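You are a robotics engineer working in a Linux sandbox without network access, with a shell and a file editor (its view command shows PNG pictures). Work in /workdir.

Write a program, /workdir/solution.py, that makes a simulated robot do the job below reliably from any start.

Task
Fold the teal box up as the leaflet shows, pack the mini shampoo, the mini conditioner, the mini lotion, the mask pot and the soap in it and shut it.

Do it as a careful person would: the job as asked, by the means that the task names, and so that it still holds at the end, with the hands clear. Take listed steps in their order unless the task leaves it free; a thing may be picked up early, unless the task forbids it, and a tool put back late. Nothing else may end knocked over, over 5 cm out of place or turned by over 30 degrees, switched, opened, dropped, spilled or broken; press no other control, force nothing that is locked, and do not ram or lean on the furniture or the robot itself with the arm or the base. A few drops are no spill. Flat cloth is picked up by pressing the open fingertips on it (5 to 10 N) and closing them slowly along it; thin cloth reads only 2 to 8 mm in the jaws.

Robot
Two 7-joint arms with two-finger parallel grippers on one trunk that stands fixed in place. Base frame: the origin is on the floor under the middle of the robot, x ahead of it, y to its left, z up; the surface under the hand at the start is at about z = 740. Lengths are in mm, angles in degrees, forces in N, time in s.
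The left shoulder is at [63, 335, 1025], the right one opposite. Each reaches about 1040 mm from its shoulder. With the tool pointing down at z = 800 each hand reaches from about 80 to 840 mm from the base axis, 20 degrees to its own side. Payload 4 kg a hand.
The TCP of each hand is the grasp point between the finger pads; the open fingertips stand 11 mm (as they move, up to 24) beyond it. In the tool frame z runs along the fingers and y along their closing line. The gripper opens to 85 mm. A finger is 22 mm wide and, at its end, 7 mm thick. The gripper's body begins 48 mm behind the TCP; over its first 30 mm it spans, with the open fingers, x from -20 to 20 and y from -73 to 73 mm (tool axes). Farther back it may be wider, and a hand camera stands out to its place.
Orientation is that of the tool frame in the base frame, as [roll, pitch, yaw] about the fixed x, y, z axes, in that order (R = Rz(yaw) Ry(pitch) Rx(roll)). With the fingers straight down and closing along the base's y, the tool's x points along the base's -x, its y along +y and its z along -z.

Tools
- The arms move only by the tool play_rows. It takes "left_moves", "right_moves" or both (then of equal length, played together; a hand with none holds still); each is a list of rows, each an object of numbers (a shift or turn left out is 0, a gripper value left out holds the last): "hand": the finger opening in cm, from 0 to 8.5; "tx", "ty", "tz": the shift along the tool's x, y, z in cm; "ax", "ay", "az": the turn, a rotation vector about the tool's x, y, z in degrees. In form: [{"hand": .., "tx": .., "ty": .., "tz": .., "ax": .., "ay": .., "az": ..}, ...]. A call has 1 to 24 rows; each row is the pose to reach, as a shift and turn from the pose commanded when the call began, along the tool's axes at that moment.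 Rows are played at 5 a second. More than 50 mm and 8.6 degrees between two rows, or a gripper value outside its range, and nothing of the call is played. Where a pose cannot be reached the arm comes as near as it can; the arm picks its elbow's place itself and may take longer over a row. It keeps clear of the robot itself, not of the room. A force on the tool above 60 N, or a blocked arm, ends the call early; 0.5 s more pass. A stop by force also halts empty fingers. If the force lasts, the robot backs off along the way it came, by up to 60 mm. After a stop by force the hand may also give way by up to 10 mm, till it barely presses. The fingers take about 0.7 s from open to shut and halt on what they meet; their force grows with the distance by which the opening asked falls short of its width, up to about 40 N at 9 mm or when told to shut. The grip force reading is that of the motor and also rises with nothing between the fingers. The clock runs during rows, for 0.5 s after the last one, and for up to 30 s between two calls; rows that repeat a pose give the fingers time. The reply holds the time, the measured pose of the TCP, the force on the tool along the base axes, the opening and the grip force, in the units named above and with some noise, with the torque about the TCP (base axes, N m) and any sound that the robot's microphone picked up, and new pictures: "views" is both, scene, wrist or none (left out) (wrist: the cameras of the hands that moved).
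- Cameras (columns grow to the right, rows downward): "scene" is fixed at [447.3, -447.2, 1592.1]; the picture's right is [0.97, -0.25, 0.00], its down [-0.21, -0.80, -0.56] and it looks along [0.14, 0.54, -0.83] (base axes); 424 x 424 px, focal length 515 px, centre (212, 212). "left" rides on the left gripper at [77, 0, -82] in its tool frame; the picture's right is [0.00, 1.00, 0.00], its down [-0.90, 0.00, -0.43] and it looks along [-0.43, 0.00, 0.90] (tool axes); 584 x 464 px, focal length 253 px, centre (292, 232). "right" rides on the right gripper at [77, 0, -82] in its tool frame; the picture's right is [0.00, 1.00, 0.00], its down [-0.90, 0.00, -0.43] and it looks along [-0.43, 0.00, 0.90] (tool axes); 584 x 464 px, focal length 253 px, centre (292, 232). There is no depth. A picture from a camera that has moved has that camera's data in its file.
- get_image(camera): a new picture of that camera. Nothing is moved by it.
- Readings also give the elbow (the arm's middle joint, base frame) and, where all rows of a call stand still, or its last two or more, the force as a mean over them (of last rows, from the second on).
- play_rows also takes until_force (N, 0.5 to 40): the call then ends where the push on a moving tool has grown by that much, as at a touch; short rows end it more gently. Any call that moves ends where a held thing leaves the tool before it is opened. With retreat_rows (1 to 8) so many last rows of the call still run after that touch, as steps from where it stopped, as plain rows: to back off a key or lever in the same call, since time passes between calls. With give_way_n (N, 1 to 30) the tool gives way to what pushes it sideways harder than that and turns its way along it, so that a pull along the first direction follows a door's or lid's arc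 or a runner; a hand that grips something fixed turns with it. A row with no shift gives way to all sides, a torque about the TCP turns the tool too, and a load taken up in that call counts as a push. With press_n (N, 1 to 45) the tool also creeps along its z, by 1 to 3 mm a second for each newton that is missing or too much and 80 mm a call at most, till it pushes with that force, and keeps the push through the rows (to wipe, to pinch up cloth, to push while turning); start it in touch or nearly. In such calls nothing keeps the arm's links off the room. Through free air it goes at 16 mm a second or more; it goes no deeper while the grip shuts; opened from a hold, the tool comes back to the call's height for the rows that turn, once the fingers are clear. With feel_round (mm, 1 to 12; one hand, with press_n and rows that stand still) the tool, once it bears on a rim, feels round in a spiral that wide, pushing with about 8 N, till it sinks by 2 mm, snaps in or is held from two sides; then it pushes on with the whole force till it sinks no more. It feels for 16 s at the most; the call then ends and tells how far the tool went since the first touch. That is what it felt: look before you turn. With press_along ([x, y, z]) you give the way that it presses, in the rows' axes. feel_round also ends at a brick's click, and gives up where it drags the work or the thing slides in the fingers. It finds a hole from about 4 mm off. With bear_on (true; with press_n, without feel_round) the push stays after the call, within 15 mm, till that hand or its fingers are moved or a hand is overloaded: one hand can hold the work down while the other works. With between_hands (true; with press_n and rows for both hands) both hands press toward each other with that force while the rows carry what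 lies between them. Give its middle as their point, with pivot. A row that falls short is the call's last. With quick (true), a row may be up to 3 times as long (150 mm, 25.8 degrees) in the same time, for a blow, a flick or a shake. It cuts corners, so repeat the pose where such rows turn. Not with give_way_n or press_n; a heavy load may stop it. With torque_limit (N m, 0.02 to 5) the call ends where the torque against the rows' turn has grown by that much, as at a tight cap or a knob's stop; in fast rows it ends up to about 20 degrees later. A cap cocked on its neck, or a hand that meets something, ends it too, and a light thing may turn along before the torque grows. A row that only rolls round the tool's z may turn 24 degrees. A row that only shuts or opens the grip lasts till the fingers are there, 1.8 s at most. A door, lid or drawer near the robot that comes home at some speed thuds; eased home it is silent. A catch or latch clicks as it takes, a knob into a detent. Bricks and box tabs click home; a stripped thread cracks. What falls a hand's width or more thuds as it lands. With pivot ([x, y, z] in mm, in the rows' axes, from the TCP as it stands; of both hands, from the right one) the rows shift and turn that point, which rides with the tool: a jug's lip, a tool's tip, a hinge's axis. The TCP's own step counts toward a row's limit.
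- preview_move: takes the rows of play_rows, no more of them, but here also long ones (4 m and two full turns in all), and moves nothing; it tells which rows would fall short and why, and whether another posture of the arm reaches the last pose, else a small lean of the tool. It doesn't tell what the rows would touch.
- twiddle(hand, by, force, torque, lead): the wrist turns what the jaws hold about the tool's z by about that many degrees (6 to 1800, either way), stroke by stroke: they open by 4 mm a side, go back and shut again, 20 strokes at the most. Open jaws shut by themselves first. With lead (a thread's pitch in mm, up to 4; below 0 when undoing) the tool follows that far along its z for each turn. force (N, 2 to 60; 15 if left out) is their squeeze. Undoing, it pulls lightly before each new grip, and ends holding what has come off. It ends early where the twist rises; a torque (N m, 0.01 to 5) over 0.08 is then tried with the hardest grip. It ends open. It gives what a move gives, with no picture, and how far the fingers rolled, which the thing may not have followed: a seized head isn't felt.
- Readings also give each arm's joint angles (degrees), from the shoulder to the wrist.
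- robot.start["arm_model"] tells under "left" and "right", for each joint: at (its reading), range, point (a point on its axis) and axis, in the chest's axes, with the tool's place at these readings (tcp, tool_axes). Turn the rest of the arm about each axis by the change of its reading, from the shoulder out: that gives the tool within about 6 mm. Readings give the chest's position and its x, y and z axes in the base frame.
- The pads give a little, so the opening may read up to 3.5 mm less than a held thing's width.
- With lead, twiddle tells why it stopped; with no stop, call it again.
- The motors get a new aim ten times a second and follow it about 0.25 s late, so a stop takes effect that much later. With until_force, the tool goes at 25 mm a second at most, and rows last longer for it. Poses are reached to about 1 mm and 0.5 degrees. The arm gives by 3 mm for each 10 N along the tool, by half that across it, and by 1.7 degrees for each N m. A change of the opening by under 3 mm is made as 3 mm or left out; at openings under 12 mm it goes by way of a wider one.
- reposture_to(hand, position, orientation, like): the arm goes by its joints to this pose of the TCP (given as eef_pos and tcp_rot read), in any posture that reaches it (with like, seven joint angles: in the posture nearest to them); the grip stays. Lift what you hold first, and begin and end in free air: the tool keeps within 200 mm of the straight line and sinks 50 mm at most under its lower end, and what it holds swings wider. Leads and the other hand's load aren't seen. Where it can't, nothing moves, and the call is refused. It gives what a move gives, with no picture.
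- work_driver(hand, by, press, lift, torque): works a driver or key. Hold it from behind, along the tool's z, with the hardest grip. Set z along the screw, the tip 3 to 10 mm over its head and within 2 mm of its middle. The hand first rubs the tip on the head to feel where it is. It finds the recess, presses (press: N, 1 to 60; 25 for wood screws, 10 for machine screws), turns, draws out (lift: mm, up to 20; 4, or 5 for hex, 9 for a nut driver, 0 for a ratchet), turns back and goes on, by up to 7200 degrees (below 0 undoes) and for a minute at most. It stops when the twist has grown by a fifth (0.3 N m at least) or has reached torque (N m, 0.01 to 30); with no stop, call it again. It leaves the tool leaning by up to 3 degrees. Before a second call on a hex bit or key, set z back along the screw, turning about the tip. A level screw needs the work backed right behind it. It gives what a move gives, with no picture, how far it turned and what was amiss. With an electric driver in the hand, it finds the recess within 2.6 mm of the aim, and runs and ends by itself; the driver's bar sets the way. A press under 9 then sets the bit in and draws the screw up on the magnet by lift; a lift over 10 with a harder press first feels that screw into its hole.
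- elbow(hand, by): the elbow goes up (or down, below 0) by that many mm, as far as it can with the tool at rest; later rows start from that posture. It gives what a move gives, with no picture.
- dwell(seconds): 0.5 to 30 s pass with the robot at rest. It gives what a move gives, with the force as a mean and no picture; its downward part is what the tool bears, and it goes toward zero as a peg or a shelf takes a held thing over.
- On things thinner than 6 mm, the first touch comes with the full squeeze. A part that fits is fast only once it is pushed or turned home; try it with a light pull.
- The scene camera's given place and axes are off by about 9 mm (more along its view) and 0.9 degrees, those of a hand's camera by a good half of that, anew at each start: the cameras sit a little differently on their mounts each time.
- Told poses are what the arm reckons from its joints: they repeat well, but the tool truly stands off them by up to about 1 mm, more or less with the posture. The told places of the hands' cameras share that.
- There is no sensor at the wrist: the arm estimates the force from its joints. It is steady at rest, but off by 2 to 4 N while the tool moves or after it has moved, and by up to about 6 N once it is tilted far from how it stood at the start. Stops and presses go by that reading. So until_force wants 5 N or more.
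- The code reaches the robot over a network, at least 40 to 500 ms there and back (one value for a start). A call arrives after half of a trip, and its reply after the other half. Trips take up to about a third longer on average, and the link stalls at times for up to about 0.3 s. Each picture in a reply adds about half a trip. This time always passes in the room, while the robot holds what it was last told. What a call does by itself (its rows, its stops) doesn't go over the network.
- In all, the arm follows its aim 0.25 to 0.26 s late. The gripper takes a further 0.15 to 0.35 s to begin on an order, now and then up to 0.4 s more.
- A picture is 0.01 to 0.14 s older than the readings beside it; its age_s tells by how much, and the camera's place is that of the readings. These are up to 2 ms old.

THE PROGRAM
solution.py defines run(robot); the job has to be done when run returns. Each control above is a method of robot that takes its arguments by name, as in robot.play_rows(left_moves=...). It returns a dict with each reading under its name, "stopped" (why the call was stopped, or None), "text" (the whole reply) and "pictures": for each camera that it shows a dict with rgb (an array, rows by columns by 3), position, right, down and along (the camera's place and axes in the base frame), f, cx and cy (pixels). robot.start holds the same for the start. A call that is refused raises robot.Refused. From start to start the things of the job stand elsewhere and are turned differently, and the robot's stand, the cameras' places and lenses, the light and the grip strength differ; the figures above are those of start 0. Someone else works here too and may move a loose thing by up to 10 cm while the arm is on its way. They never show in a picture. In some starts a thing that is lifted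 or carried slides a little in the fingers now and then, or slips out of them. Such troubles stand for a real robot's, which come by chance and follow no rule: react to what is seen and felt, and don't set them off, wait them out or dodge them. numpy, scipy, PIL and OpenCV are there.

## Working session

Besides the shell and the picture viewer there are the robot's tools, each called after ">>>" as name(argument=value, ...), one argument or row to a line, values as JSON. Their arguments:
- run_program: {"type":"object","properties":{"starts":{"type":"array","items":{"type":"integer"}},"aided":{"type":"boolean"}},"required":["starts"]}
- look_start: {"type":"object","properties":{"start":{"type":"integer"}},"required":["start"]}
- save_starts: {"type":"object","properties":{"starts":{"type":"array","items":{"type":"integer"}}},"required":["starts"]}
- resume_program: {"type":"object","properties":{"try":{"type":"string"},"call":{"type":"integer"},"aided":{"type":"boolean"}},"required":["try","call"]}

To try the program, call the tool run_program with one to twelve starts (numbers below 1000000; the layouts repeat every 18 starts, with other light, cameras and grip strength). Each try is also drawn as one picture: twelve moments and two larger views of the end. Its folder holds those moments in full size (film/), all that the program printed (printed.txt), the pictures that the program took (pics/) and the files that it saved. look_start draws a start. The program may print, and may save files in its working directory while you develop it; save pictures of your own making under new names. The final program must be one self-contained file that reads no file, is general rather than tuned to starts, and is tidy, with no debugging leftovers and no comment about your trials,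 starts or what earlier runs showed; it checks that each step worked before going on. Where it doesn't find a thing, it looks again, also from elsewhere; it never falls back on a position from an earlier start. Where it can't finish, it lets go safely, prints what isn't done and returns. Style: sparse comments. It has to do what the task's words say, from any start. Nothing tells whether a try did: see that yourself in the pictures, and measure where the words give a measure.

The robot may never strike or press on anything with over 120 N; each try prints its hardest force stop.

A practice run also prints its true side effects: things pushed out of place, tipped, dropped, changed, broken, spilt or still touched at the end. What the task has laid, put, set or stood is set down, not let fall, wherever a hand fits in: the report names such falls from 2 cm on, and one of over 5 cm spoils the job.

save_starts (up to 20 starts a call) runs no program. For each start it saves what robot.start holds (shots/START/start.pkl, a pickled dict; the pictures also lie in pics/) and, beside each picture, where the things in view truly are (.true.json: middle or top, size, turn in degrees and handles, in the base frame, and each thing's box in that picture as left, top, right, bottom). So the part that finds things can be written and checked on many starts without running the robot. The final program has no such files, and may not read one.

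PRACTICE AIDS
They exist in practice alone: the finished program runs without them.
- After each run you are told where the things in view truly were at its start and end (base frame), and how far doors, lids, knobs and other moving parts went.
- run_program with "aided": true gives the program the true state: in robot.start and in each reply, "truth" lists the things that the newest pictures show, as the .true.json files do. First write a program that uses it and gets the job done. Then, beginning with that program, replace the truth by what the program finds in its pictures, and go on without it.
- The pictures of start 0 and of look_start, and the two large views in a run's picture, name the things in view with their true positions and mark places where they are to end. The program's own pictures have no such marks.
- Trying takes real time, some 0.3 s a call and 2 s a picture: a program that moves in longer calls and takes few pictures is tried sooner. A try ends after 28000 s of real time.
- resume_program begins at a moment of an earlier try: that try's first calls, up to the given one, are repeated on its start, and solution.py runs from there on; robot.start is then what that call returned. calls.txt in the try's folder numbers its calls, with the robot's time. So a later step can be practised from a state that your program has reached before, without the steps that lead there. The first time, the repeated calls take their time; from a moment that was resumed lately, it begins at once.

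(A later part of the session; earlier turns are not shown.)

>>> run_program(
  starts=[124,125,126,127,128,129,130,131,132,133,134,135],
)

```text
start 124: the program ran to its end; ended at 1056 s after 547 calls; force stops 0; side effects: none; picture: runs/068_start124/film.png
truly, at the start (base frame, mm): teal box middle [461.0, 36.0, 741.0], turned 18.0 degrees; mini shampoo middle [616.0, 511.0, 750.0], turned 77.0 degrees; teal box inside top [460.0, 38.0, 743.0], turned 18.0 degrees; mini conditioner middle [316.0, 460.0, 750.0], turned 149.0 degrees; mini lotion middle [555.0, -266.0, 750.0], turned -82.0 degrees; mask pot middle [578.0, 344.0, 751.0], turned 94.0 degrees; soap middle [433.0, -299.0, 750.0], turned 125.0 degrees; teal box inner wall middle [510.0, -115.0, 741.0], turned to -0.0 degrees (shut 90.0, open 0.0); teal box wall top middle [501.0, -88.0, 741.0], turned to -0.0 degrees (shut 90.0, open 0.0); teal box front wall middle [492.0, -61.0, 741.0], turned to -0.0 degrees (shut 90.0, open 0.0); teal box right front ear middle [627.0, -18.0, 741.0], turned to -0.0 degrees (shut 90.0, open 0.0); teal box right lid wing middle [524.0, 269.0, 741.0], turned to 0.0 degrees (shut 90.0, open 0.0); teal box lid flap middle [371.0, 314.0, 741.0], turned to 0.0 degrees (shut 90.0, open 0.0); teal box left front ear middle [357.0, -105.0, 741.0], turned to -0.0 degrees (shut 90.0, open 0.0); teal box lid middle [400.0, 226.0, 741.0], turned to 0.0 degrees (shut 90.0, open 0.0); teal box right side middle [596.0, 80.0, 741.0], turned to 0.0 degrees (shut 90.0, open 0.0)
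truly, at the end (base frame, mm): teal box inside top [456.0, -67.0, 743.0], turned 1.0 degrees; teal box wall top middle [458.0, -142.0, 793.0], turned to 88.3 degrees (shut 90.0, open 0.0); teal box front wall middle [458.0, -145.0, 767.0], turned to 89.4 degrees (shut 90.0, open 0.0); teal box inner wall middle [457.0, -138.0, 768.0], turned to 90.9 degrees (shut 90.0, open 0.0); teal box lid flap middle [457.0, -134.0, 770.0], turned to 86.7 degrees (shut 90.0, open 0.0); teal box lid middle [456.0, -61.0, 792.0], turned to 93.0 degrees (shut 90.0, open 0.0); teal box left lid wing middle [344.0, -66.0, 772.0], turned to 90.7 degrees (shut 90.0, open 0.0); teal box left side middle [339.0, -70.0, 767.0], turned to 89.4 degrees (shut 90.0, open 0.0); teal box right lid wing middle [568.0, -62.0, 772.0], turned to 89.3 degrees (shut 90.0, open 0.0); teal box right side middle [573.0, -66.0, 767.0], turned to 89.4 degrees (shut 90.0, open 0.0); teal box back wall middle [455.0, 9.0, 767.0], turned to 87.5 degrees (shut 90.0, open 0.0); leaflet middle [819.0, 219.0, 873.0], turned -83.0 degrees
truly, parts that move: teal box inner wall turns from 90 (shut) to 0 (open) degrees: -0 at the start, -0 to 138.4 on the way, 90.9 at the end; teal box wall top turns from 90 (shut) to 0 (open) degrees: -0 at the start, -0.1 to 90.1 on the way, 88.3 at the end; teal box front wall turns from 90 (shut) to 0 (open) degrees: -0 at the start, -0.2 to 90.6 on the way, 89.4 at the end; teal box right front ear turns from 90 (shut) to 0 (open) degrees: -0 at the start, -69.2 to 162.5 on the way, 89.6 at the end; teal box right lid wing turns from 90 (shut) to 0 (open) degrees: 0 at the start, 0 to 157.5 on the way, 89.3 at the end; teal box lid flap turns from 90 (shut) to 0 (open) degrees: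 0 at the start, 0 to 112.1 on the way, 86.7 at the end; teal box left front ear turns from 90 (shut) to 0 (open) degrees: -0 at the start, -69.7 to 162.5 on the way, 89.6 at the end; teal box lid turns from 90 (shut) to 0 (open) degrees: 0 at the start, -0.2 to 93 on the way, 93 at the end
The box is folded, packed and shut.

start 125: the program ran to its end; ended at 1089 s after 565 calls; force stops 0; side effects: none; picture: runs/068_start125/film.png
truly, at the start (base frame, mm): teal box middle [587.0, 16.0, 741.0], turned -166.0 degrees; mini shampoo middle [643.0, 267.0, 750.0], turned -81.0 degrees; teal box inside top [587.0, 15.0, 743.0], turned -166.0 degrees; mini conditioner middle [639.0, 374.0, 750.0], turned 163.0 degrees; mini lotion middle [602.0, -453.0, 750.0], turned -163.0 degrees; mask pot middle [546.0, 279.0, 751.0], turned 130.0 degrees; soap middle [445.0, -328.0, 750.0], turned 148.0 degrees; teal box inner wall middle [548.0, 171.0, 741.0], turned to -0.0 degrees (shut 90.0, open 0.0); teal box wall top middle [555.0, 144.0, 741.0], turned to -0.0 degrees (shut 90.0, open 0.0); teal box right lid wing middle [508.0, -212.0, 741.0], turned to 0.0 degrees (shut 90.0, open 0.0); teal box front wall middle [562.0, 116.0, 741.0], turned to -0.0 degrees (shut 90.0, open 0.0); teal box right back ear middle [473.0, -117.0, 741.0], turned to 0.0 degrees (shut 90.0, open 0.0); teal box right front ear middle [424.0, 82.0, 741.0], turned to -0.0 degrees (shut 90.0, open 0.0); teal box lid middle [635.0, -177.0, 741.0], turned to 0.0 degrees (shut 90.0, open 0.0); teal box back wall middle [611.0, -83.0, 741.0], turned to -0.0 degrees (shut 90.0, open 0.0); teal box lid flap middle [657.0, -267.0, 741.0], turned to 0.0 degrees (shut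 90.0, open 0.0)
truly, at the end (base frame, mm): teal box inside top [511.0, 81.0, 743.0], turned -180.0 degrees; teal box wall top middle [511.0, 156.0, 793.0], turned to 88.6 degrees (shut 90.0, open 0.0); teal box front wall middle [511.0, 159.0, 767.0], turned to 89.4 degrees (shut 90.0, open 0.0); teal box inner wall middle [511.0, 152.0, 768.0], turned to 90.6 degrees (shut 90.0, open 0.0); teal box lid flap middle [511.0, 148.0, 769.0], turned to 86.5 degrees (shut 90.0, open 0.0); teal box lid middle [511.0, 76.0, 791.0], turned to 93.2 degrees (shut 90.0, open 0.0); teal box right lid wing middle [399.0, 78.0, 772.0], turned to 91.3 degrees (shut 90.0, open 0.0); teal box right side middle [394.0, 83.0, 767.0], turned to 89.6 degrees (shut 90.0, open 0.0); teal box left side middle [628.0, 83.0, 767.0], turned to 89.4 degrees (shut 90.0, open 0.0); teal box back wall middle [511.0, 5.0, 767.0], turned to 87.6 degrees (shut 90.0, open 0.0)
truly, parts that move: teal box inner wall turns from 90 (shut) to 0 (open) degrees: -0 at the start, -0 to 136.7 on the way, 90.6 at the end; teal box wall top turns from 90 (shut) to 0 (open) degrees: -0 at the start, -0.1 to 89.7 on the way, 88.6 at the end; teal box right lid wing turns from 90 (shut) to 0 (open) degrees: 0 at the start, 0 to 160.1 on the way, 91.3 at the end; teal box front wall turns from 90 (shut) to 0 (open) degrees: -0 at the start, -0.2 to 90.6 on the way, 89.4 at the end; teal box right back ear turns from 90 (shut) to 0 (open) degrees: 0 at the start, -72.1 to 157 on the way, 89.4 at the end; teal box right front ear turns from 90 (shut) to 0 (open) degrees: -0 at the start, -72.1 to 161.5 on the way, 89.6 at the end; teal box lid turns from 90 (shut) to 0 (open) degrees: 0 at the start, -0.2 to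 93.2 on the way, 93.2 at the end; teal box back wall turns from 90 (shut) to 0 (open) degrees: -0 at the start, -1 to 90.5 on the way, 87.6 at the end
The box is folded, packed and shut.

start 126: the program ran to its end; ended at 998 s after 562 calls; force stops 0; side effects: none; picture: runs/068_start126/film.png
truly, at the start (base frame, mm): teal box middle [552.0, 200.0, 741.0], turned -173.0 degrees; mini shampoo middle [619.0, 454.0, 750.0], turned 78.0 degrees; teal box inside top [552.0, 198.0, 743.0], turned -173.0 degrees; mini conditioner middle [503.0, 464.0, 750.0], turned -15.0 degrees; mini lotion middle [685.0, -204.0, 750.0], turned -99.0 degrees; mask pot middle [412.0, 460.0, 751.0], turned 54.0 degrees; soap middle [554.0, -186.0, 750.0], turned -64.0 degrees; teal box inner wall middle [532.0, 358.0, 741.0], turned to -0.0 degrees (shut 90.0, open 0.0); teal box wall top middle [536.0, 330.0, 741.0], turned to -0.0 degrees (shut 90.0, open 0.0); teal box front wall middle [539.0, 301.0, 741.0], turned to -0.0 degrees (shut 90.0, open 0.0); teal box right front ear middle [398.0, 284.0, 741.0], turned to -0.0 degrees (shut 90.0, open 0.0); teal box right lid wing middle [446.0, -17.0, 741.0], turned to 0.0 degrees (shut 90.0, open 0.0); teal box right back ear middle [423.0, 82.0, 741.0], turned to 0.0 degrees (shut 90.0, open 0.0); teal box left front ear middle [680.0, 319.0, 741.0], turned to -0.0 degrees (shut 90.0, open 0.0); teal box right side middle [411.0, 183.0, 741.0], turned to 0.0 degrees (shut 90.0, open 0.0); teal box lid middle [576.0, 2.0, 741.0], turned to 0.0 degrees (shut 90.0, open 0.0)
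truly, at the end (base frame, mm): teal box inside top [462.0, 83.0, 743.0], turned 180.0 degrees; teal box wall top middle [462.0, 158.0, 793.0], turned to 89.7 degrees (shut 90.0, open 0.0); teal box front wall middle [462.0, 162.0, 767.0], turned to 89.4 degrees (shut 90.0, open 0.0); teal box lid flap middle [462.0, 150.0, 770.0], turned to 86.7 degrees (shut 90.0, open 0.0); teal box lid middle [462.0, 78.0, 792.0], turned to 93.0 degrees (shut 90.0, open 0.0); teal box right lid wing middle [350.0, 82.0, 772.0], turned to 91.3 degrees (shut 90.0, open 0.0); teal box right side middle [345.0, 86.0, 767.0], turned to 89.4 degrees (shut 90.0, open 0.0); teal box left lid wing middle [574.0, 80.0, 772.0], turned to 89.2 degrees (shut 90.0, open 0.0); teal box left side middle [579.0, 84.0, 767.0], turned to 89.4 degrees (shut 90.0, open 0.0); teal box back wall middle [461.0, 7.0, 767.0], turned to 87.5 degrees (shut 90.0, open 0.0)
truly, parts that move: teal box inner wall turns from 90 (shut) to 0 (open) degrees: -0 at the start, -0 to 136.6 on the way, 89.5 at the end; teal box wall top turns from 90 (shut) to 0 (open) degrees: -0 at the start, -0.2 to 92.2 on the way, 89.7 at the end; teal box front wall turns from 90 (shut) to 0 (open) degrees: -0 at the start, -0.2 to 90.5 on the way, 89.4 at the end; teal box right front ear turns from 90 (shut) to 0 (open) degrees: -0 at the start, -71.5 to 161.2 on the way, 89.6 at the end; teal box right lid wing turns from 90 (shut) to 0 (open) degrees: 0 at the start, -0.2 to 161 on the way, 91.3 at the end; teal box right back ear turns from 90 (shut) to 0 (open) degrees: 0 at the start, -71.4 to 159.7 on the way, 89.4 at the end; teal box left front ear turns from 90 (shut) to 0 (open) degrees: -0 at the start, -68.3 to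 156.7 on the way, 89.6 at the end; teal box right side turns from 90 (shut) to 0 (open) degrees: 0 at the start, -0.3 to 158.9 on the way, 89.4 at the end
The box is folded, packed and shut.

start 127: the program ran to its end; ended at 891 s after 555 calls; force stops 0; side effects: none; picture: runs/068_start127/film.png
truly, at the start (base frame, mm): teal box middle [515.0, -22.0, 741.0], turned 178.0 degrees; mini shampoo middle [609.0, 354.0, 750.0], turned 163.0 degrees; teal box inside top [515.0, -23.0, 743.0], turned 178.0 degrees; mini conditioner middle [510.0, 297.0, 750.0], turned 169.0 degrees; mini lotion middle [466.0, -476.0, 750.0], turned -17.0 degrees; mask pot middle [331.0, 176.0, 751.0], turned 122.0 degrees; soap middle [395.0, -389.0, 750.0], turned -13.0 degrees; teal box lid middle [507.0, -221.0, 741.0], turned to 0.0 degrees (shut 90.0, open 0.0); teal box lid flap middle [503.0, -313.0, 741.0], turned to 0.0 degrees (shut 90.0, open 0.0); teal box inner wall middle [521.0, 138.0, 741.0], turned to -0.0 degrees (shut 90.0, open 0.0); teal box wall top middle [520.0, 110.0, 741.0], turned to -0.0 degrees (shut 90.0, open 0.0); teal box right lid wing middle [375.0, -219.0, 741.0], turned to 0.0 degrees (shut 90.0, open 0.0); teal box back wall middle [511.0, -124.0, 741.0], turned to -0.0 degrees (shut 90.0, open 0.0); teal box front wall middle [519.0, 81.0, 741.0], turned to -0.0 degrees (shut 90.0, open 0.0); teal box left lid wing middle [638.0, -229.0, 741.0], turned to 0.0 degrees (shut 90.0, open 0.0); teal box right back ear middle [369.0, -118.0, 741.0], turned to 0.0 degrees (shut 90.0, open 0.0)
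truly, at the end (base frame, mm): teal box inside top [457.0, 74.0, 743.0], turned 179.0 degrees; teal box wall top middle [458.0, 150.0, 793.0], turned to 88.4 degrees (shut 90.0, open 0.0); teal box front wall middle [458.0, 153.0, 767.0], turned to 89.4 degrees (shut 90.0, open 0.0); teal box inner wall middle [458.0, 146.0, 768.0], turned to 90.8 degrees (shut 90.0, open 0.0); teal box lid flap middle [458.0, 141.0, 769.0], turned to 86.6 degrees (shut 90.0, open 0.0); teal box lid middle [457.0, 69.0, 792.0], turned to 93.1 degrees (shut 90.0, open 0.0); teal box right lid wing middle [345.0, 73.0, 772.0], turned to 90.8 degrees (shut 90.0, open 0.0); teal box right side middle [340.0, 77.0, 767.0], turned to 89.4 degrees (shut 90.0, open 0.0); teal box left lid wing middle [569.0, 71.0, 772.0], turned to 89.9 degrees (shut 90.0, open 0.0); teal box left side middle [574.0, 75.0, 767.0], turned to 89.4 degrees (shut 90.0, open 0.0); teal box back wall middle [456.0, -2.0, 767.0], turned to 87.6 degrees (shut 90.0, open 0.0)
truly, parts that move: teal box lid turns from 90 (shut) to 0 (open) degrees: 0 at the start, -0.3 to 93.1 on the way, 93.1 at the end; teal box lid flap turns from 90 (shut) to 0 (open) degrees: 0 at the start, 0 to 113.7 on the way, 86.6 at the end; teal box inner wall turns from 90 (shut) to 0 (open) degrees: -0 at the start, -0 to 138.4 on the way, 90.8 at the end; teal box wall top turns from 90 (shut) to 0 (open) degrees: -0 at the start, -0.1 to 90.3 on the way, 88.4 at the end; teal box right lid wing turns from 90 (shut) to 0 (open) degrees: 0 at the start, 0 to 160.7 on the way, 90.8 at the end; teal box back wall turns from 90 (shut) to 0 (open) degrees: -0 at the start, -0.2 to 90.5 on the way, 87.6 at the end; teal box front wall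 turns from 90 (shut) to 0 (open) degrees: -0 at the start, -0.2 to 90.5 on the way, 89.4 at the end; teal box left lid wing turns from 90 (shut) to 0 (open) degrees: 0 at the start, 0 to 159.3 on the way, 89.9 at the end
The box is folded, packed and shut.

start 128: the program ran to its end; ended at 894 s after 572 calls; force stops 0; side effects: none; picture: runs/068_start128/film.png
truly, at the start (base frame, mm): teal box middle [426.0, 101.0, 741.0], turned -177.0 degrees; mini shampoo middle [452.0, 327.0, 750.0], turned 76.0 degrees; teal box inside top [426.0, 99.0, 743.0], turned -177.0 degrees; mini conditioner middle [404.0, 433.0, 750.0], turned 88.0 degrees; mini lotion middle [520.0, -354.0, 750.0], turned -120.0 degrees; mask pot middle [585.0, 470.0, 751.0], turned 94.0 degrees; soap middle [369.0, -317.0, 750.0], turned -12.0 degrees; teal box left lid wing middle [569.0, -94.0, 741.0], turned to 0.0 degrees (shut 90.0, open 0.0); teal box lid middle [437.0, -98.0, 741.0], turned to 0.0 degrees (shut 90.0, open 0.0); teal box left back ear middle [574.0, 7.0, 741.0], turned to 0.0 degrees (shut 90.0, open 0.0); teal box back wall middle [432.0, -1.0, 741.0], turned to -0.0 degrees (shut 90.0, open 0.0); teal box lid flap middle [443.0, -191.0, 741.0], turned to 0.0 degrees (shut 90.0, open 0.0); teal box left side middle [568.0, 109.0, 741.0], turned to 0.0 degrees (shut 90.0, open 0.0); teal box inner wall middle [417.0, 260.0, 741.0], turned to -0.0 degrees (shut 90.0, open 0.0); leaflet middle [802.0, 59.0, 873.0], turned -79.0 degrees; teal box wall top middle [418.0, 232.0, 741.0], turned to -0.0 degrees (shut 90.0, open 0.0)
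truly, at the end (base frame, mm): teal box inside top [436.0, 75.0, 743.0], turned -180.0 degrees; teal box wall top middle [436.0, 150.0, 793.0], turned to 88.2 degrees (shut 90.0, open 0.0); teal box front wall middle [436.0, 154.0, 767.0], turned to 89.4 degrees (shut 90.0, open 0.0); teal box lid flap middle [436.0, 142.0, 769.0], turned to 86.3 degrees (shut 90.0, open 0.0); teal box lid middle [436.0, 70.0, 791.0], turned to 93.4 degrees (shut 90.0, open 0.0); teal box left lid wing middle [548.0, 73.0, 772.0], turned to 89.3 degrees (shut 90.0, open 0.0); teal box left side middle [553.0, 77.0, 767.0], turned to 89.4 degrees (shut 90.0, open 0.0); teal box right side middle [319.0, 76.0, 767.0], turned to 89.4 degrees (shut 90.0, open 0.0); teal box back wall middle [436.0, -1.0, 767.0], turned to 87.6 degrees (shut 90.0, open 0.0)
truly, parts that move: teal box left lid wing turns from 90 (shut) to 0 (open) degrees: 0 at the start, 0 to 158.2 on the way, 89.3 at the end; teal box lid turns from 90 (shut) to 0 (open) degrees: 0 at the start, -0.1 to 93.4 on the way, 93.4 at the end; teal box left back ear turns from 90 (shut) to 0 (open) degrees: 0 at the start, -69.9 to 157 on the way, 89.5 at the end; teal box back wall turns from 90 (shut) to 0 (open) degrees: -0 at the start, -0.2 to 90.5 on the way, 87.6 at the end; teal box lid flap turns from 90 (shut) to 0 (open) degrees: 0 at the start, 0 to 121.4 on the way, 86.3 at the end; teal box left side turns from 90 (shut) to 0 (open) degrees: 0 at the start, 0 to 158.4 on the way, 89.4 at the end; teal box inner wall turns from 90 (shut) to 0 (open) degrees: -0 at the start, -0 to 137.2 on the way, 91 at the end; teal box wall top turns from 90 (shut) to 0 (open) degrees: -0 at the start, -0.1 to 89.7 on the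 way, 88.2 at the end
The box is folded, packed and shut.

start 129: the program ran to its end; ended at 1007 s after 547 calls; force stops 0; side effects: none; picture: runs/068_start129/film.png
truly, at the start (base frame, mm): teal box middle [483.0, 66.0, 741.0], turned -176.0 degrees; mini shampoo middle [650.0, 284.0, 750.0], turned 154.0 degrees; teal box inside top [483.0, 64.0, 743.0], turned -176.0 degrees; mini conditioner middle [540.0, 395.0, 750.0], turned -102.0 degrees; mini lotion middle [620.0, -359.0, 750.0], turned 45.0 degrees; mask pot middle [378.0, 289.0, 751.0], turned 25.0 degrees; soap middle [411.0, -378.0, 750.0], turned -98.0 degrees; teal box lid flap middle [506.0, -225.0, 741.0], turned to 0.0 degrees (shut 90.0, open 0.0); teal box lid middle [498.0, -133.0, 741.0], turned to 0.0 degrees (shut 90.0, open 0.0); teal box left lid wing middle [630.0, -126.0, 741.0], turned to 0.0 degrees (shut 90.0, open 0.0); teal box right lid wing middle [368.0, -146.0, 741.0], turned to 0.0 degrees (shut 90.0, open 0.0); teal box back wall middle [491.0, -36.0, 741.0], turned to -0.0 degrees (shut 90.0, open 0.0); teal box left back ear middle [632.0, -25.0, 741.0], turned to 0.0 degrees (shut 90.0, open 0.0); teal box inner wall middle [471.0, 225.0, 741.0], turned to -0.0 degrees (shut 90.0, open 0.0); teal box right back ear middle [349.0, -47.0, 741.0], turned to 0.0 degrees (shut 90.0, open 0.0); teal box wall top middle [473.0, 196.0, 741.0], turned to -0.0 degrees (shut 90.0, open 0.0)
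truly, at the end (base frame, mm): teal box inside top [450.0, 84.0, 743.0], turned 178.0 degrees; teal box wall top middle [453.0, 159.0, 793.0], turned to 89.0 degrees (shut 90.0, open 0.0); teal box front wall middle [453.0, 163.0, 767.0], turned to 89.4 degrees (shut 90.0, open 0.0); teal box inner wall middle [453.0, 156.0, 768.0], turned to 90.2 degrees (shut 90.0, open 0.0); teal box lid flap middle [453.0, 151.0, 770.0], turned to 86.6 degrees (shut 90.0, open 0.0); teal box lid middle [450.0, 79.0, 792.0], turned to 93.1 degrees (shut 90.0, open 0.0); teal box right lid wing middle [339.0, 86.0, 772.0], turned to 92.1 degrees (shut 90.0, open 0.0); teal box right side middle [334.0, 90.0, 767.0], turned to 89.9 degrees (shut 90.0, open 0.0); teal box left lid wing middle [563.0, 78.0, 772.0], turned to 88.6 degrees (shut 90.0, open 0.0); teal box left side middle [567.0, 82.0, 767.0], turned to 89.4 degrees (shut 90.0, open 0.0); teal box back wall middle [448.0, 8.0, 767.0], turned to 87.6 degrees (shut 90.0, open 0.0)
truly, parts that move: teal box lid flap turns from 90 (shut) to 0 (open) degrees: 0 at the start, 0 to 111.9 on the way, 86.6 at the end; teal box lid turns from 90 (shut) to 0 (open) degrees: 0 at the start, -0.2 to 93.1 on the way, 93.1 at the end; teal box left lid wing turns from 90 (shut) to 0 (open) degrees: 0 at the start, 0 to 155.5 on the way, 88.6 at the end; teal box right lid wing turns from 90 (shut) to 0 (open) degrees: 0 at the start, 0 to 161.9 on the way, 92.1 at the end; teal box back wall turns from 90 (shut) to 0 (open) degrees: -0 at the start, -1.1 to 90.5 on the way, 87.6 at the end; teal box left back ear turns from 90 (shut) to 0 (open) degrees: 0 at the start, -69 to 158 on the way, 89.4 at the end; teal box inner wall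 turns from 90 (shut) to 0 (open) degrees: -0 at the start, -0 to 138.2 on the way, 90.2 at the end; teal box right back ear turns from 90 (shut) to 0 (open) degrees: 0 at the start, -69.9 to 154.2 on the way, 89.5 at the end
The box is folded, packed and shut.

start 130: the program ran to its end; ended at 1052 s after 538 calls; force stops 0; side effects: none; picture: runs/068_start130/film.png
truly, at the start (base frame, mm): teal box middle [385.0, 49.0, 741.0], turned -163.0 degrees; mini shampoo middle [445.0, 374.0, 750.0], turned -159.0 degrees; teal box inside top [385.0, 47.0, 743.0], turned -163.0 degrees; mini conditioner middle [588.0, 270.0, 750.0], turned 1.0 degrees; mini lotion middle [532.0, -327.0, 750.0], turned 83.0 degrees; mask pot middle [362.0, 288.0, 751.0], turned -165.0 degrees; soap middle [661.0, -344.0, 750.0], turned 39.0 degrees; teal box left lid wing middle [571.0, -105.0, 741.0], turned to 0.0 degrees (shut 90.0, open 0.0); teal box lid middle [445.0, -141.0, 741.0], turned to 0.0 degrees (shut 90.0, open 0.0); teal box lid flap middle [472.0, -230.0, 741.0], turned to 0.0 degrees (shut 90.0, open 0.0); teal box back wall middle [415.0, -49.0, 741.0], turned to -0.0 degrees (shut 90.0, open 0.0); teal box left back ear middle [551.0, -6.0, 741.0], turned to 0.0 degrees (shut 90.0, open 0.0); leaflet middle [774.0, -63.0, 873.0], turned -92.0 degrees; teal box right lid wing middle [320.0, -184.0, 741.0], turned to 0.0 degrees (shut 90.0, open 0.0); teal box left front ear middle [490.0, 189.0, 741.0], turned to -0.0 degrees (shut 90.0, open 0.0); teal box right back ear middle [280.0, -91.0, 741.0], turned to 0.0 degrees (shut 90.0, open 0.0)
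truly, at the end (base frame, mm): teal box middle [432.0, 80.0, 741.0], turned -179.0 degrees; teal box inside top [432.0, 79.0, 743.0], turned -179.0 degrees; teal box wall top middle [431.0, 154.0, 793.0], turned to 88.1 degrees (shut 90.0, open 0.0); teal box front wall middle [431.0, 157.0, 767.0], turned to 89.4 degrees (shut 90.0, open 0.0); teal box lid flap middle [431.0, 146.0, 769.0], turned to 86.6 degrees (shut 90.0, open 0.0); teal box lid middle [432.0, 73.0, 792.0], turned to 93.2 degrees (shut 90.0, open 0.0); teal box left lid wing middle [544.0, 78.0, 772.0], turned to 89.9 degrees (shut 90.0, open 0.0); teal box left side middle [549.0, 82.0, 767.0], turned to 89.9 degrees (shut 90.0, open 0.0); teal box right side middle [316.0, 79.0, 767.0], turned to 90.3 degrees (shut 90.0, open 0.0); teal box back wall middle [433.0, 3.0, 767.0], turned to 87.6 degrees (shut 90.0, open 0.0)
truly, parts that move: teal box left lid wing turns from 90 (shut) to 0 (open) degrees: 0 at the start, 0 to 157.9 on the way, 89.9 at the end; teal box lid turns from 90 (shut) to 0 (open) degrees: 0 at the start, -0.2 to 93.2 on the way, 93.2 at the end; teal box lid flap turns from 90 (shut) to 0 (open) degrees: 0 at the start, 0 to 112.8 on the way, 86.6 at the end; teal box back wall turns from 90 (shut) to 0 (open) degrees: -0 at the start, -0.3 to 90.5 on the way, 87.6 at the end; teal box left back ear turns from 90 (shut) to 0 (open) degrees: 0 at the start, -70.1 to 155.9 on the way, 89.5 at the end; teal box right lid wing turns from 90 (shut) to 0 (open) degrees: 0 at the start, 0 to 159.6 on the way, 91.3 at the end; teal box left front ear turns from 90 (shut) to 0 (open) degrees: -0 at the start, -70.1 to 161.3 on the way, 89.6 at the end; teal box right back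 ear turns from 90 (shut) to 0 (open) degrees: 0 at the start, -70.8 to 157 on the way, 89.5 at the end
The box is folded, packed and shut.

start 131: the program ran to its end; ended at 980 s after 565 calls; force stops 0; side effects: none; picture: runs/068_start131/film.png
truly, at the start (base frame, mm): teal box middle [477.0, -3.0, 741.0], turned -157.0 degrees; mini shampoo middle [318.0, 300.0, 750.0], turned 1.0 degrees; teal box inside top [478.0, -5.0, 743.0], turned -157.0 degrees; mini conditioner middle [411.0, 337.0, 750.0], turned 69.0 degrees; mini lotion middle [709.0, -354.0, 750.0], turned -16.0 degrees; mask pot middle [587.0, 371.0, 751.0], turned -88.0 degrees; soap middle [308.0, -194.0, 750.0], turned 171.0 degrees; teal box left front ear middle [567.0, 147.0, 741.0], turned to -0.0 degrees (shut 90.0, open 0.0); teal box inner wall middle [414.0, 144.0, 741.0], turned to -0.0 degrees (shut 90.0, open 0.0); teal box wall top middle [426.0, 118.0, 741.0], turned to -0.0 degrees (shut 90.0, open 0.0); teal box front wall middle [437.0, 91.0, 741.0], turned to -0.0 degrees (shut 90.0, open 0.0); teal box right back ear middle [386.0, -152.0, 741.0], turned to 0.0 degrees (shut 90.0, open 0.0); teal box left side middle [608.0, 53.0, 741.0], turned to 0.0 degrees (shut 90.0, open 0.0); teal box back wall middle [517.0, -97.0, 741.0], turned to -0.0 degrees (shut 90.0, open 0.0); teal box right lid wing middle [435.0, -241.0, 741.0], turned to 0.0 degrees (shut 90.0, open 0.0); teal box right side middle [346.0, -59.0, 741.0], turned to 0.0 degrees (shut 90.0, open 0.0)
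truly, at the end (base frame, mm): teal box inside top [455.0, 80.0, 743.0], turned -179.0 degrees; teal box wall top middle [454.0, 155.0, 793.0], turned to 87.6 degrees (shut 90.0, open 0.0); teal box front wall middle [454.0, 158.0, 767.0], turned to 89.4 degrees (shut 90.0, open 0.0); teal box inner wall middle [454.0, 151.0, 768.0], turned to 91.6 degrees (shut 90.0, open 0.0); teal box lid flap middle [454.0, 147.0, 769.0], turned to 86.4 degrees (shut 90.0, open 0.0); teal box lid middle [455.0, 74.0, 791.0], turned to 93.4 degrees (shut 90.0, open 0.0); teal box right lid wing middle [344.0, 75.0, 772.0], turned to 91.9 degrees (shut 90.0, open 0.0); teal box right side middle [339.0, 79.0, 767.0], turned to 89.4 degrees (shut 90.0, open 0.0); teal box left lid wing middle [567.0, 80.0, 772.0], turned to 90.0 degrees (shut 90.0, open 0.0); teal box left side middle [572.0, 84.0, 767.0], turned to 89.4 degrees (shut 90.0, open 0.0); teal box back wall middle [457.0, 4.0, 767.0], turned to 87.6 degrees (shut 90.0, open 0.0)
truly, parts that move: teal box left front ear turns from 90 (shut) to 0 (open) degrees: -0 at the start, -69.7 to 159.8 on the way, 89.6 at the end; teal box inner wall turns from 90 (shut) to 0 (open) degrees: -0 at the start, -0 to 138.6 on the way, 91.6 at the end; teal box wall top turns from 90 (shut) to 0 (open) degrees: -0 at the start, -0.2 to 90.2 on the way, 87.6 at the end; teal box front wall turns from 90 (shut) to 0 (open) degrees: -0 at the start, -0.2 to 90.5 on the way, 89.4 at the end; teal box right back ear turns from 90 (shut) to 0 (open) degrees: 0 at the start, -71.8 to 156.2 on the way, 89.4 at the end; teal box left side turns from 90 (shut) to 0 (open) degrees: 0 at the start, 0 to 158.4 on the way, 89.4 at the end;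 teal box back wall turns from 90 (shut) to 0 (open) degrees: -0 at the start, -0.4 to 90.5 on the way, 87.6 at the end; teal box right lid wing turns from 90 (shut) to 0 (open) degrees: 0 at the start, 0 to 162.1 on the way, 91.9 at the end
The box is folded, packed and shut.

start 132: the program ran to its end; ended at 931 s after 557 calls; force stops 0; side effects: none; picture: runs/068_start132/film.png
truly, at the start (base frame, mm): teal box middle [553.0, -66.0, 741.0], turned -167.0 degrees; mini shampoo middle [615.0, 395.0, 750.0], turned -18.0 degrees; teal box inside top [553.0, -67.0, 743.0], turned -167.0 degrees; mini conditioner middle [672.0, 193.0, 750.0], turned 98.0 degrees; mini lotion middle [701.0, -431.0, 750.0], turned -105.0 degrees; mask pot middle [581.0, 236.0, 751.0], turned 105.0 degrees; soap middle [594.0, -500.0, 750.0], turned 0.0 degrees; teal box right back ear middle [437.0, -196.0, 741.0], turned to 0.0 degrees (shut 90.0, open 0.0); teal box back wall middle [575.0, -165.0, 741.0], turned to -0.0 degrees (shut 90.0, open 0.0); teal box right lid wing middle [469.0, -292.0, 741.0], turned to 0.0 degrees (shut 90.0, open 0.0); teal box lid middle [597.0, -260.0, 741.0], turned to 0.0 degrees (shut 90.0, open 0.0); teal box right side middle [414.0, -97.0, 741.0], turned to 0.0 degrees (shut 90.0, open 0.0); teal box inner wall middle [517.0, 90.0, 741.0], turned to -0.0 degrees (shut 90.0, open 0.0); teal box lid flap middle [617.0, -350.0, 741.0], turned to 0.0 degrees (shut 90.0, open 0.0); teal box wall top middle [524.0, 62.0, 741.0], turned to -0.0 degrees (shut 90.0, open 0.0); teal box left back ear middle [714.0, -133.0, 741.0], turned to 0.0 degrees (shut 90.0, open 0.0)
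truly, at the end (base frame, mm): teal box inside top [462.0, 68.0, 743.0], turned -180.0 degrees; teal box wall top middle [461.0, 144.0, 793.0], turned to 89.4 degrees (shut 90.0, open 0.0); teal box front wall middle [461.0, 147.0, 767.0], turned to 89.4 degrees (shut 90.0, open 0.0); teal box lid flap middle [461.0, 135.0, 769.0], turned to 86.3 degrees (shut 90.0, open 0.0); teal box lid middle [462.0, 63.0, 791.0], turned to 93.4 degrees (shut 90.0, open 0.0); teal box right lid wing middle [350.0, 65.0, 772.0], turned to 89.2 degrees (shut 90.0, open 0.0); teal box right side middle [345.0, 70.0, 767.0], turned to 89.7 degrees (shut 90.0, open 0.0); teal box left side middle [578.0, 71.0, 767.0], turned to 89.8 degrees (shut 90.0, open 0.0); teal box back wall middle [462.0, -8.0, 767.0], turned to 87.6 degrees (shut 90.0, open 0.0)
truly, parts that move: teal box right back ear turns from 90 (shut) to 0 (open) degrees: 0 at the start, -71.7 to 160.6 on the way, 89.4 at the end; teal box back wall turns from 90 (shut) to 0 (open) degrees: -0 at the start, -1.1 to 90.5 on the way, 87.6 at the end; teal box right lid wing turns from 90 (shut) to 0 (open) degrees: 0 at the start, 0 to 157.7 on the way, 89.2 at the end; teal box lid turns from 90 (shut) to 0 (open) degrees: 0 at the start, -0.2 to 93.4 on the way, 93.4 at the end; teal box right side turns from 90 (shut) to 0 (open) degrees: 0 at the start, -0.2 to 158.9 on the way, 89.7 at the end; teal box inner wall turns from 90 (shut) to 0 (open) degrees: -0 at the start, -0 to 137.2 on the way, 89.8 at the end; teal box lid flap turns from 90 (shut) to 0 (open) degrees: 0 at the start, 0 to 112 on the way, 86.3 at the end; teal box wall top turns from 90 (shut) to 0 (open) degrees: -0 at the start, -0.1 to 91.5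 on the way, 89.4 at the end
The box is folded, packed and shut.

start 133: the program ran to its end; ended at 956 s after 546 calls; force stops 0; side effects: none; picture: runs/068_start133/film.png
truly, at the start (base frame, mm): teal box middle [602.0, 86.0, 741.0], turned -174.0 degrees; mini shampoo middle [544.0, 311.0, 750.0], turned -93.0 degrees; teal box inside top [602.0, 84.0, 743.0], turned -174.0 degrees; mini conditioner middle [653.0, 415.0, 750.0], turned -55.0 degrees; mini lotion middle [623.0, -310.0, 750.0], turned 102.0 degrees; mask pot middle [501.0, 393.0, 751.0], turned 110.0 degrees; soap middle [357.0, -328.0, 750.0], turned -131.0 degrees; teal box right lid wing middle [492.0, -129.0, 741.0], turned to 0.0 degrees (shut 90.0, open 0.0); teal box right front ear middle [451.0, 174.0, 741.0], turned to -0.0 degrees (shut 90.0, open 0.0); teal box right back ear middle [471.0, -29.0, 741.0], turned to 0.0 degrees (shut 90.0, open 0.0); teal box inner wall middle [587.0, 245.0, 741.0], turned to -0.0 degrees (shut 90.0, open 0.0); teal box wall top middle [589.0, 216.0, 741.0], turned to -0.0 degrees (shut 90.0, open 0.0); teal box front wall middle [592.0, 188.0, 741.0], turned to -0.0 degrees (shut 90.0, open 0.0); teal box lid middle [622.0, -112.0, 741.0], turned to 0.0 degrees (shut 90.0, open 0.0); teal box right side middle [461.0, 72.0, 741.0], turned to 0.0 degrees (shut 90.0, open 0.0); teal box back wall middle [612.0, -16.0, 741.0], turned to -0.0 degrees (shut 90.0, open 0.0)
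truly, at the end (base frame, mm): teal box inside top [484.0, 81.0, 743.0], turned 180.0 degrees; teal box wall top middle [484.0, 156.0, 793.0], turned to 88.5 degrees (shut 90.0, open 0.0); teal box front wall middle [484.0, 159.0, 767.0], turned to 89.4 degrees (shut 90.0, open 0.0); teal box inner wall middle [484.0, 152.0, 768.0], turned to 90.7 degrees (shut 90.0, open 0.0); teal box lid flap middle [484.0, 148.0, 769.0], turned to 86.3 degrees (shut 90.0, open 0.0); teal box lid middle [484.0, 75.0, 791.0], turned to 93.5 degrees (shut 90.0, open 0.0); teal box right lid wing middle [373.0, 78.0, 772.0], turned to 90.5 degrees (shut 90.0, open 0.0); teal box right side middle [368.0, 83.0, 767.0], turned to 89.4 degrees (shut 90.0, open 0.0); teal box back wall middle [484.0, 5.0, 767.0], turned to 87.6 degrees (shut 90.0, open 0.0)
truly, parts that move: teal box right lid wing turns from 90 (shut) to 0 (open) degrees: 0 at the start, 0 to 159.9 on the way, 90.5 at the end; teal box right front ear turns from 90 (shut) to 0 (open) degrees: -0 at the start, -70.6 to 162.4 on the way, 89.6 at the end; teal box right back ear turns from 90 (shut) to 0 (open) degrees: 0 at the start, -70.6 to 157.1 on the way, 89.5 at the end; teal box inner wall turns from 90 (shut) to 0 (open) degrees: -0 at the start, -0 to 138 on the way, 90.7 at the end; teal box wall top turns from 90 (shut) to 0 (open) degrees: -0 at the start, -0.1 to 90.3 on the way, 88.5 at the end; teal box front wall turns from 90 (shut) to 0 (open) degrees: -0 at the start, -0.2 to 90.6 on the way, 89.4 at the end; teal box lid turns from 90 (shut) to 0 (open) degrees: 0 at the start, -0.2 to 93.5 on the way, 93.5 at the end; teal box right side turns from 90 (shut) to 0 (open) degrees: 0 at the start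, 0 to 158.6 on the way, 89.4 at the end
The box is folded, packed and shut.

start 134: the program ran to its end; ended at 884 s after 547 calls; force stops 0; side effects: none; picture: runs/068_start134/film.png
truly, at the start (base frame, mm): teal box middle [466.0, 74.0, 741.0], turned 177.0 degrees; mini shampoo middle [488.0, 313.0, 750.0], turned 100.0 degrees; teal box inside top [466.0, 72.0, 743.0], turned 177.0 degrees; mini conditioner middle [642.0, 406.0, 750.0], turned 118.0 degrees; mini lotion middle [642.0, -330.0, 750.0], turned 2.0 degrees; mask pot middle [451.0, 391.0, 751.0], turned 144.0 degrees; soap middle [347.0, -370.0, 750.0], turned -76.0 degrees; teal box inner wall middle [474.0, 233.0, 741.0], turned to -0.0 degrees (shut 90.0, open 0.0); teal box wall top middle [473.0, 205.0, 741.0], turned to -0.0 degrees (shut 90.0, open 0.0); teal box front wall middle [471.0, 176.0, 741.0], turned to -0.0 degrees (shut 90.0, open 0.0); teal box left front ear middle [613.0, 169.0, 741.0], turned to -0.0 degrees (shut 90.0, open 0.0); teal box lid middle [456.0, -125.0, 741.0], turned to 0.0 degrees (shut 90.0, open 0.0); teal box lid flap middle [451.0, -218.0, 741.0], turned to 0.0 degrees (shut 90.0, open 0.0); teal box right front ear middle [329.0, 183.0, 741.0], turned to -0.0 degrees (shut 90.0, open 0.0); teal box back wall middle [461.0, -29.0, 741.0], turned to -0.0 degrees (shut 90.0, open 0.0); teal box left side middle [608.0, 66.0, 741.0], turned to 0.0 degrees (shut 90.0, open 0.0)
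truly, at the end (base frame, mm): teal box inside top [455.0, 76.0, 743.0], turned 180.0 degrees; teal box wall top middle [455.0, 151.0, 793.0], turned to 87.6 degrees (shut 90.0, open 0.0); teal box front wall middle [455.0, 154.0, 767.0], turned to 89.4 degrees (shut 90.0, open 0.0); teal box inner wall middle [455.0, 147.0, 768.0], turned to 91.6 degrees (shut 90.0, open 0.0); teal box lid flap middle [455.0, 143.0, 769.0], turned to 86.6 degrees (shut 90.0, open 0.0); teal box lid middle [455.0, 70.0, 792.0], turned to 93.1 degrees (shut 90.0, open 0.0); teal box right lid wing middle [343.0, 73.0, 772.0], turned to 91.1 degrees (shut 90.0, open 0.0); teal box right side middle [338.0, 78.0, 767.0], turned to 89.4 degrees (shut 90.0, open 0.0); teal box left lid wing middle [567.0, 73.0, 772.0], turned to 88.7 degrees (shut 90.0, open 0.0); teal box left side middle [571.0, 77.0, 767.0], turned to 89.4 degrees (shut 90.0, open 0.0); teal box back wall middle [454.0, 0.0, 767.0], turned to 87.6 degrees (shut 90.0, open 0.0)
truly, parts that move: teal box inner wall turns from 90 (shut) to 0 (open) degrees: -0 at the start, -0 to 139.1 on the way, 91.6 at the end; teal box wall top turns from 90 (shut) to 0 (open) degrees: -0 at the start, -0.1 to 90.1 on the way, 87.6 at the end; teal box front wall turns from 90 (shut) to 0 (open) degrees: -0 at the start, -0.2 to 90.6 on the way, 89.4 at the end; teal box left front ear turns from 90 (shut) to 0 (open) degrees: -0 at the start, -70.4 to 159.1 on the way, 89.6 at the end; teal box lid turns from 90 (shut) to 0 (open) degrees: 0 at the start, -0.2 to 93.1 on the way, 93.1 at the end; teal box lid flap turns from 90 (shut) to 0 (open) degrees: 0 at the start, 0 to 111.1 on the way, 86.6 at the end; teal box right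 front ear turns from 90 (shut) to 0 (open) degrees: -0 at the start, -72 to 160.8 on the way, 89.6 at the end; teal box back wall turns from 90 (shut) to 0 (open) degrees: -0 at the start, -0.2 to 90.5 on the way, 87.6 at the end
The box is folded, packed and shut.

start 135: the program ran to its end; ended at 1011 s after 550 calls; force stops 0; side effects: none; picture: runs/068_start135/film.png
truly, at the start (base frame, mm): teal box middle [579.0, 30.0, 741.0], turned -161.0 degrees; mini shampoo middle [506.0, 268.0, 750.0], turned -94.0 degrees; teal box inside top [580.0, 28.0, 743.0], turned -161.0 degrees; mini conditioner middle [552.0, 385.0, 750.0], turned 96.0 degrees; mini lotion middle [751.0, -378.0, 750.0], turned -104.0 degrees; mask pot middle [418.0, 234.0, 751.0], turned 169.0 degrees; soap middle [587.0, -502.0, 750.0], turned 87.0 degrees; teal box inner wall middle [528.0, 181.0, 741.0], turned to -0.0 degrees (shut 90.0, open 0.0); teal box wall top middle [537.0, 154.0, 741.0], turned to -0.0 degrees (shut 90.0, open 0.0); teal box front wall middle [546.0, 127.0, 741.0], turned to -0.0 degrees (shut 90.0, open 0.0); teal box right front ear middle [412.0, 81.0, 741.0], turned to -0.0 degrees (shut 90.0, open 0.0); teal box right lid wing middle [520.0, -204.0, 741.0], turned to 0.0 degrees (shut 90.0, open 0.0); teal box left front ear middle [680.0, 173.0, 741.0], turned to -0.0 degrees (shut 90.0, open 0.0); teal box right back ear middle [477.0, -112.0, 741.0], turned to 0.0 degrees (shut 90.0, open 0.0); teal box right side middle [444.0, -16.0, 741.0], turned to 0.0 degrees (shut 90.0, open 0.0); teal box lid middle [643.0, -159.0, 741.0], turned to 0.0 degrees (shut 90.0, open 0.0)
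truly, at the end (base frame, mm): teal box inside top [463.0, 75.0, 743.0], turned -179.0 degrees; teal box wall top middle [462.0, 150.0, 793.0], turned to 88.4 degrees (shut 90.0, open 0.0); teal box front wall middle [462.0, 154.0, 767.0], turned to 89.4 degrees (shut 90.0, open 0.0); teal box inner wall middle [462.0, 147.0, 768.0], turned to 90.8 degrees (shut 90.0, open 0.0); teal box lid flap middle [462.0, 142.0, 769.0], turned to 86.2 degrees (shut 90.0, open 0.0); teal box lid middle [463.0, 70.0, 791.0], turned to 93.5 degrees (shut 90.0, open 0.0); teal box right lid wing middle [352.0, 70.0, 772.0], turned to 91.3 degrees (shut 90.0, open 0.0); teal box right side middle [347.0, 75.0, 767.0], turned to 89.9 degrees (shut 90.0, open 0.0); teal box left lid wing middle [575.0, 75.0, 772.0], turned to 89.8 degrees (shut 90.0, open 0.0); teal box left side middle [580.0, 79.0, 767.0], turned to 89.4 degrees (shut 90.0, open 0.0); teal box back wall middle [465.0, -1.0, 767.0], turned to 87.6 degrees (shut 90.0, open 0.0)
truly, parts that move: teal box inner wall turns from 90 (shut) to 0 (open) degrees: -0 at the start, -0 to 136.8 on the way, 90.8 at the end; teal box wall top turns from 90 (shut) to 0 (open) degrees: -0 at the start, -0.2 to 90.6 on the way, 88.4 at the end; teal box front wall turns from 90 (shut) to 0 (open) degrees: -0 at the start, -0.2 to 90.5 on the way, 89.4 at the end; teal box right front ear turns from 90 (shut) to 0 (open) degrees: -0 at the start, -72.1 to 165.3 on the way, 89.6 at the end; teal box right lid wing turns from 90 (shut) to 0 (open) degrees: 0 at the start, 0 to 160.4 on the way, 91.3 at the end; teal box left front ear turns from 90 (shut) to 0 (open) degrees: -0 at the start, -69.1 to 162.9 on the way, 89.6 at the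 end; teal box right back ear turns from 90 (shut) to 0 (open) degrees: 0 at the start, -72 to 155.2 on the way, 89.5 at the end; teal box right side turns from 90 (shut) to 0 (open) degrees: 0 at the start, -0.2 to 159 on the way, 89.9 at the end
The box is folded, packed and shut.
```

```bash
cd /workdir/dev; cp ../solution.py old/solution_068.py; mkdir -p old/v68; cp kin.py rig.py carton.py see.py items.py fold.py job.py main.py old/v68/; cat insides.py moved.py dwells.py; python3 dwells.py 068; python3 moved.py 068; cp ../pics/v.png ../pics/a.png; python3 insides.py 068
```

```text
"""insides.py RUN : the last two pictures looking into each box before it is shut."""
import sys,glob,json,cv2,os,numpy as np
ims=[]
for d in sorted(glob.glob('/workdir/runs/%s*'%sys.argv[1])):
    files=[f for f in sorted(glob.glob(d+'/pics/*.png')) if 'scene' not in f]
    best=None
    for f in files:
        j=json.load(open(f[:-3]+'json')); p=np.array(j['position']); a=np.array(j['along'])
        if a[0]<-0.35 and abs(a[1])<0.1 and abs(p[2]-(740+135+11+82))<8: best=f
    im=cv2.imread(best)[0:330,92:492].copy()
    cv2.putText(im,d.split('start')[1]+' '+os.path.basename(best),(5,20),0,0.6,(0,0,255),2); ims.append(im)
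while len(ims)%4: ims.append(ims[0]*0)
cv2.imwrite('/workdir/pics/v.png',np.vstack([np.hstack(ims[k:k+4]) for k in range(0,len(ims),4)]))
"""moved.py RUN : first film frame in red, last in cyan; what stayed put is grey."""
import sys,glob,cv2,numpy as np
ims=[]
for d in sorted(glob.glob('/workdir/runs/%s*'%sys.argv[1])):
    fs=sorted(glob.glob(d+'/film/*.png')); a,b=[cv2.imread(f,0)[:,120:520] for f in (fs[0],fs[-1])]
    im=np.dstack([b,b,a]); cv2.putText(im,d.split('start')[1],(5,20),0,0.7,(0,255,255),2); ims.append(im)
while len(ims)%4: ims.append(ims[0]*0)
cv2.imwrite('/workdir/pics/v.png',np.vstack([np.hstack(ims[k:k+4]) for k in range(0,len(ims),4)]))
"""dwells.py RUN : when each dwell came (3 s: a crease sets; under 1.5 s: a held thing left the fingers)."""
import sys,glob
for d in sorted(glob.glob('/workdir/runs/%s*'%sys.argv[1])):
    L=[l.split() for l in open(d+'/calls.txt') if l[0].isdigit()]
    print(d[-9:],len(L),' '.join('%.0f%s'%(float(b[1]),'(SLIP)' if float(b[1])-float(a[1])<2 else '') for a,b in zip(L,L[1:]) if b[3]=='dwell'),'| reposture',sum(l[3]=='reposture_to' for l in L))
_start124 547 185 232 271 293 333 354 396 432 555 601 646 693 721 1024 1048 | reposture 4
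_start125 565 197 247 286 310 351 374 416 453 588 634 680 724 752 1060 1082 | reposture 4
_start126 562 188 232 269 290 325 345 385 421 542 586 628 666 694 968 988 | reposture 4
_start127 555 158 199 233 253 284 304 341 373 478 519 557 591 616 866 885 | reposture 4
_start128 572 151 191 223 244 278 298 332 363 470 511 550 584 609 737(SLIP) 871 889 | reposture 4
_start129 547 159 206 242 263 300 324 366 402 529 573 619 661 689 976 1000 | reposture 4
_start130 538 184 233 274 296 336 358 400 435 564 612 657 699 727 1019 1044 | reposture 4
_start131 565 179 223 258 279 315 336 374 408 521 565 605 642 668 954 974 | reposture 4
_start132 557 154 196 211 245 265 300 320 356 389 504 544 583 625 652 906 925 | reposture 4
_start133 546 148 192 208 242 266 302 323 363 397 514 556 599 638 664 923 948 | reposture 4
_start134 547 120 164 198 219 251 270 307 337 446 487 528 563 588 752(SLIP) 856 878 | reposture 4
_start135 550 162 210 248 269 306 327 367 402 526 570 615 657 684 860(SLIP) 983 1005 | reposture 4
```

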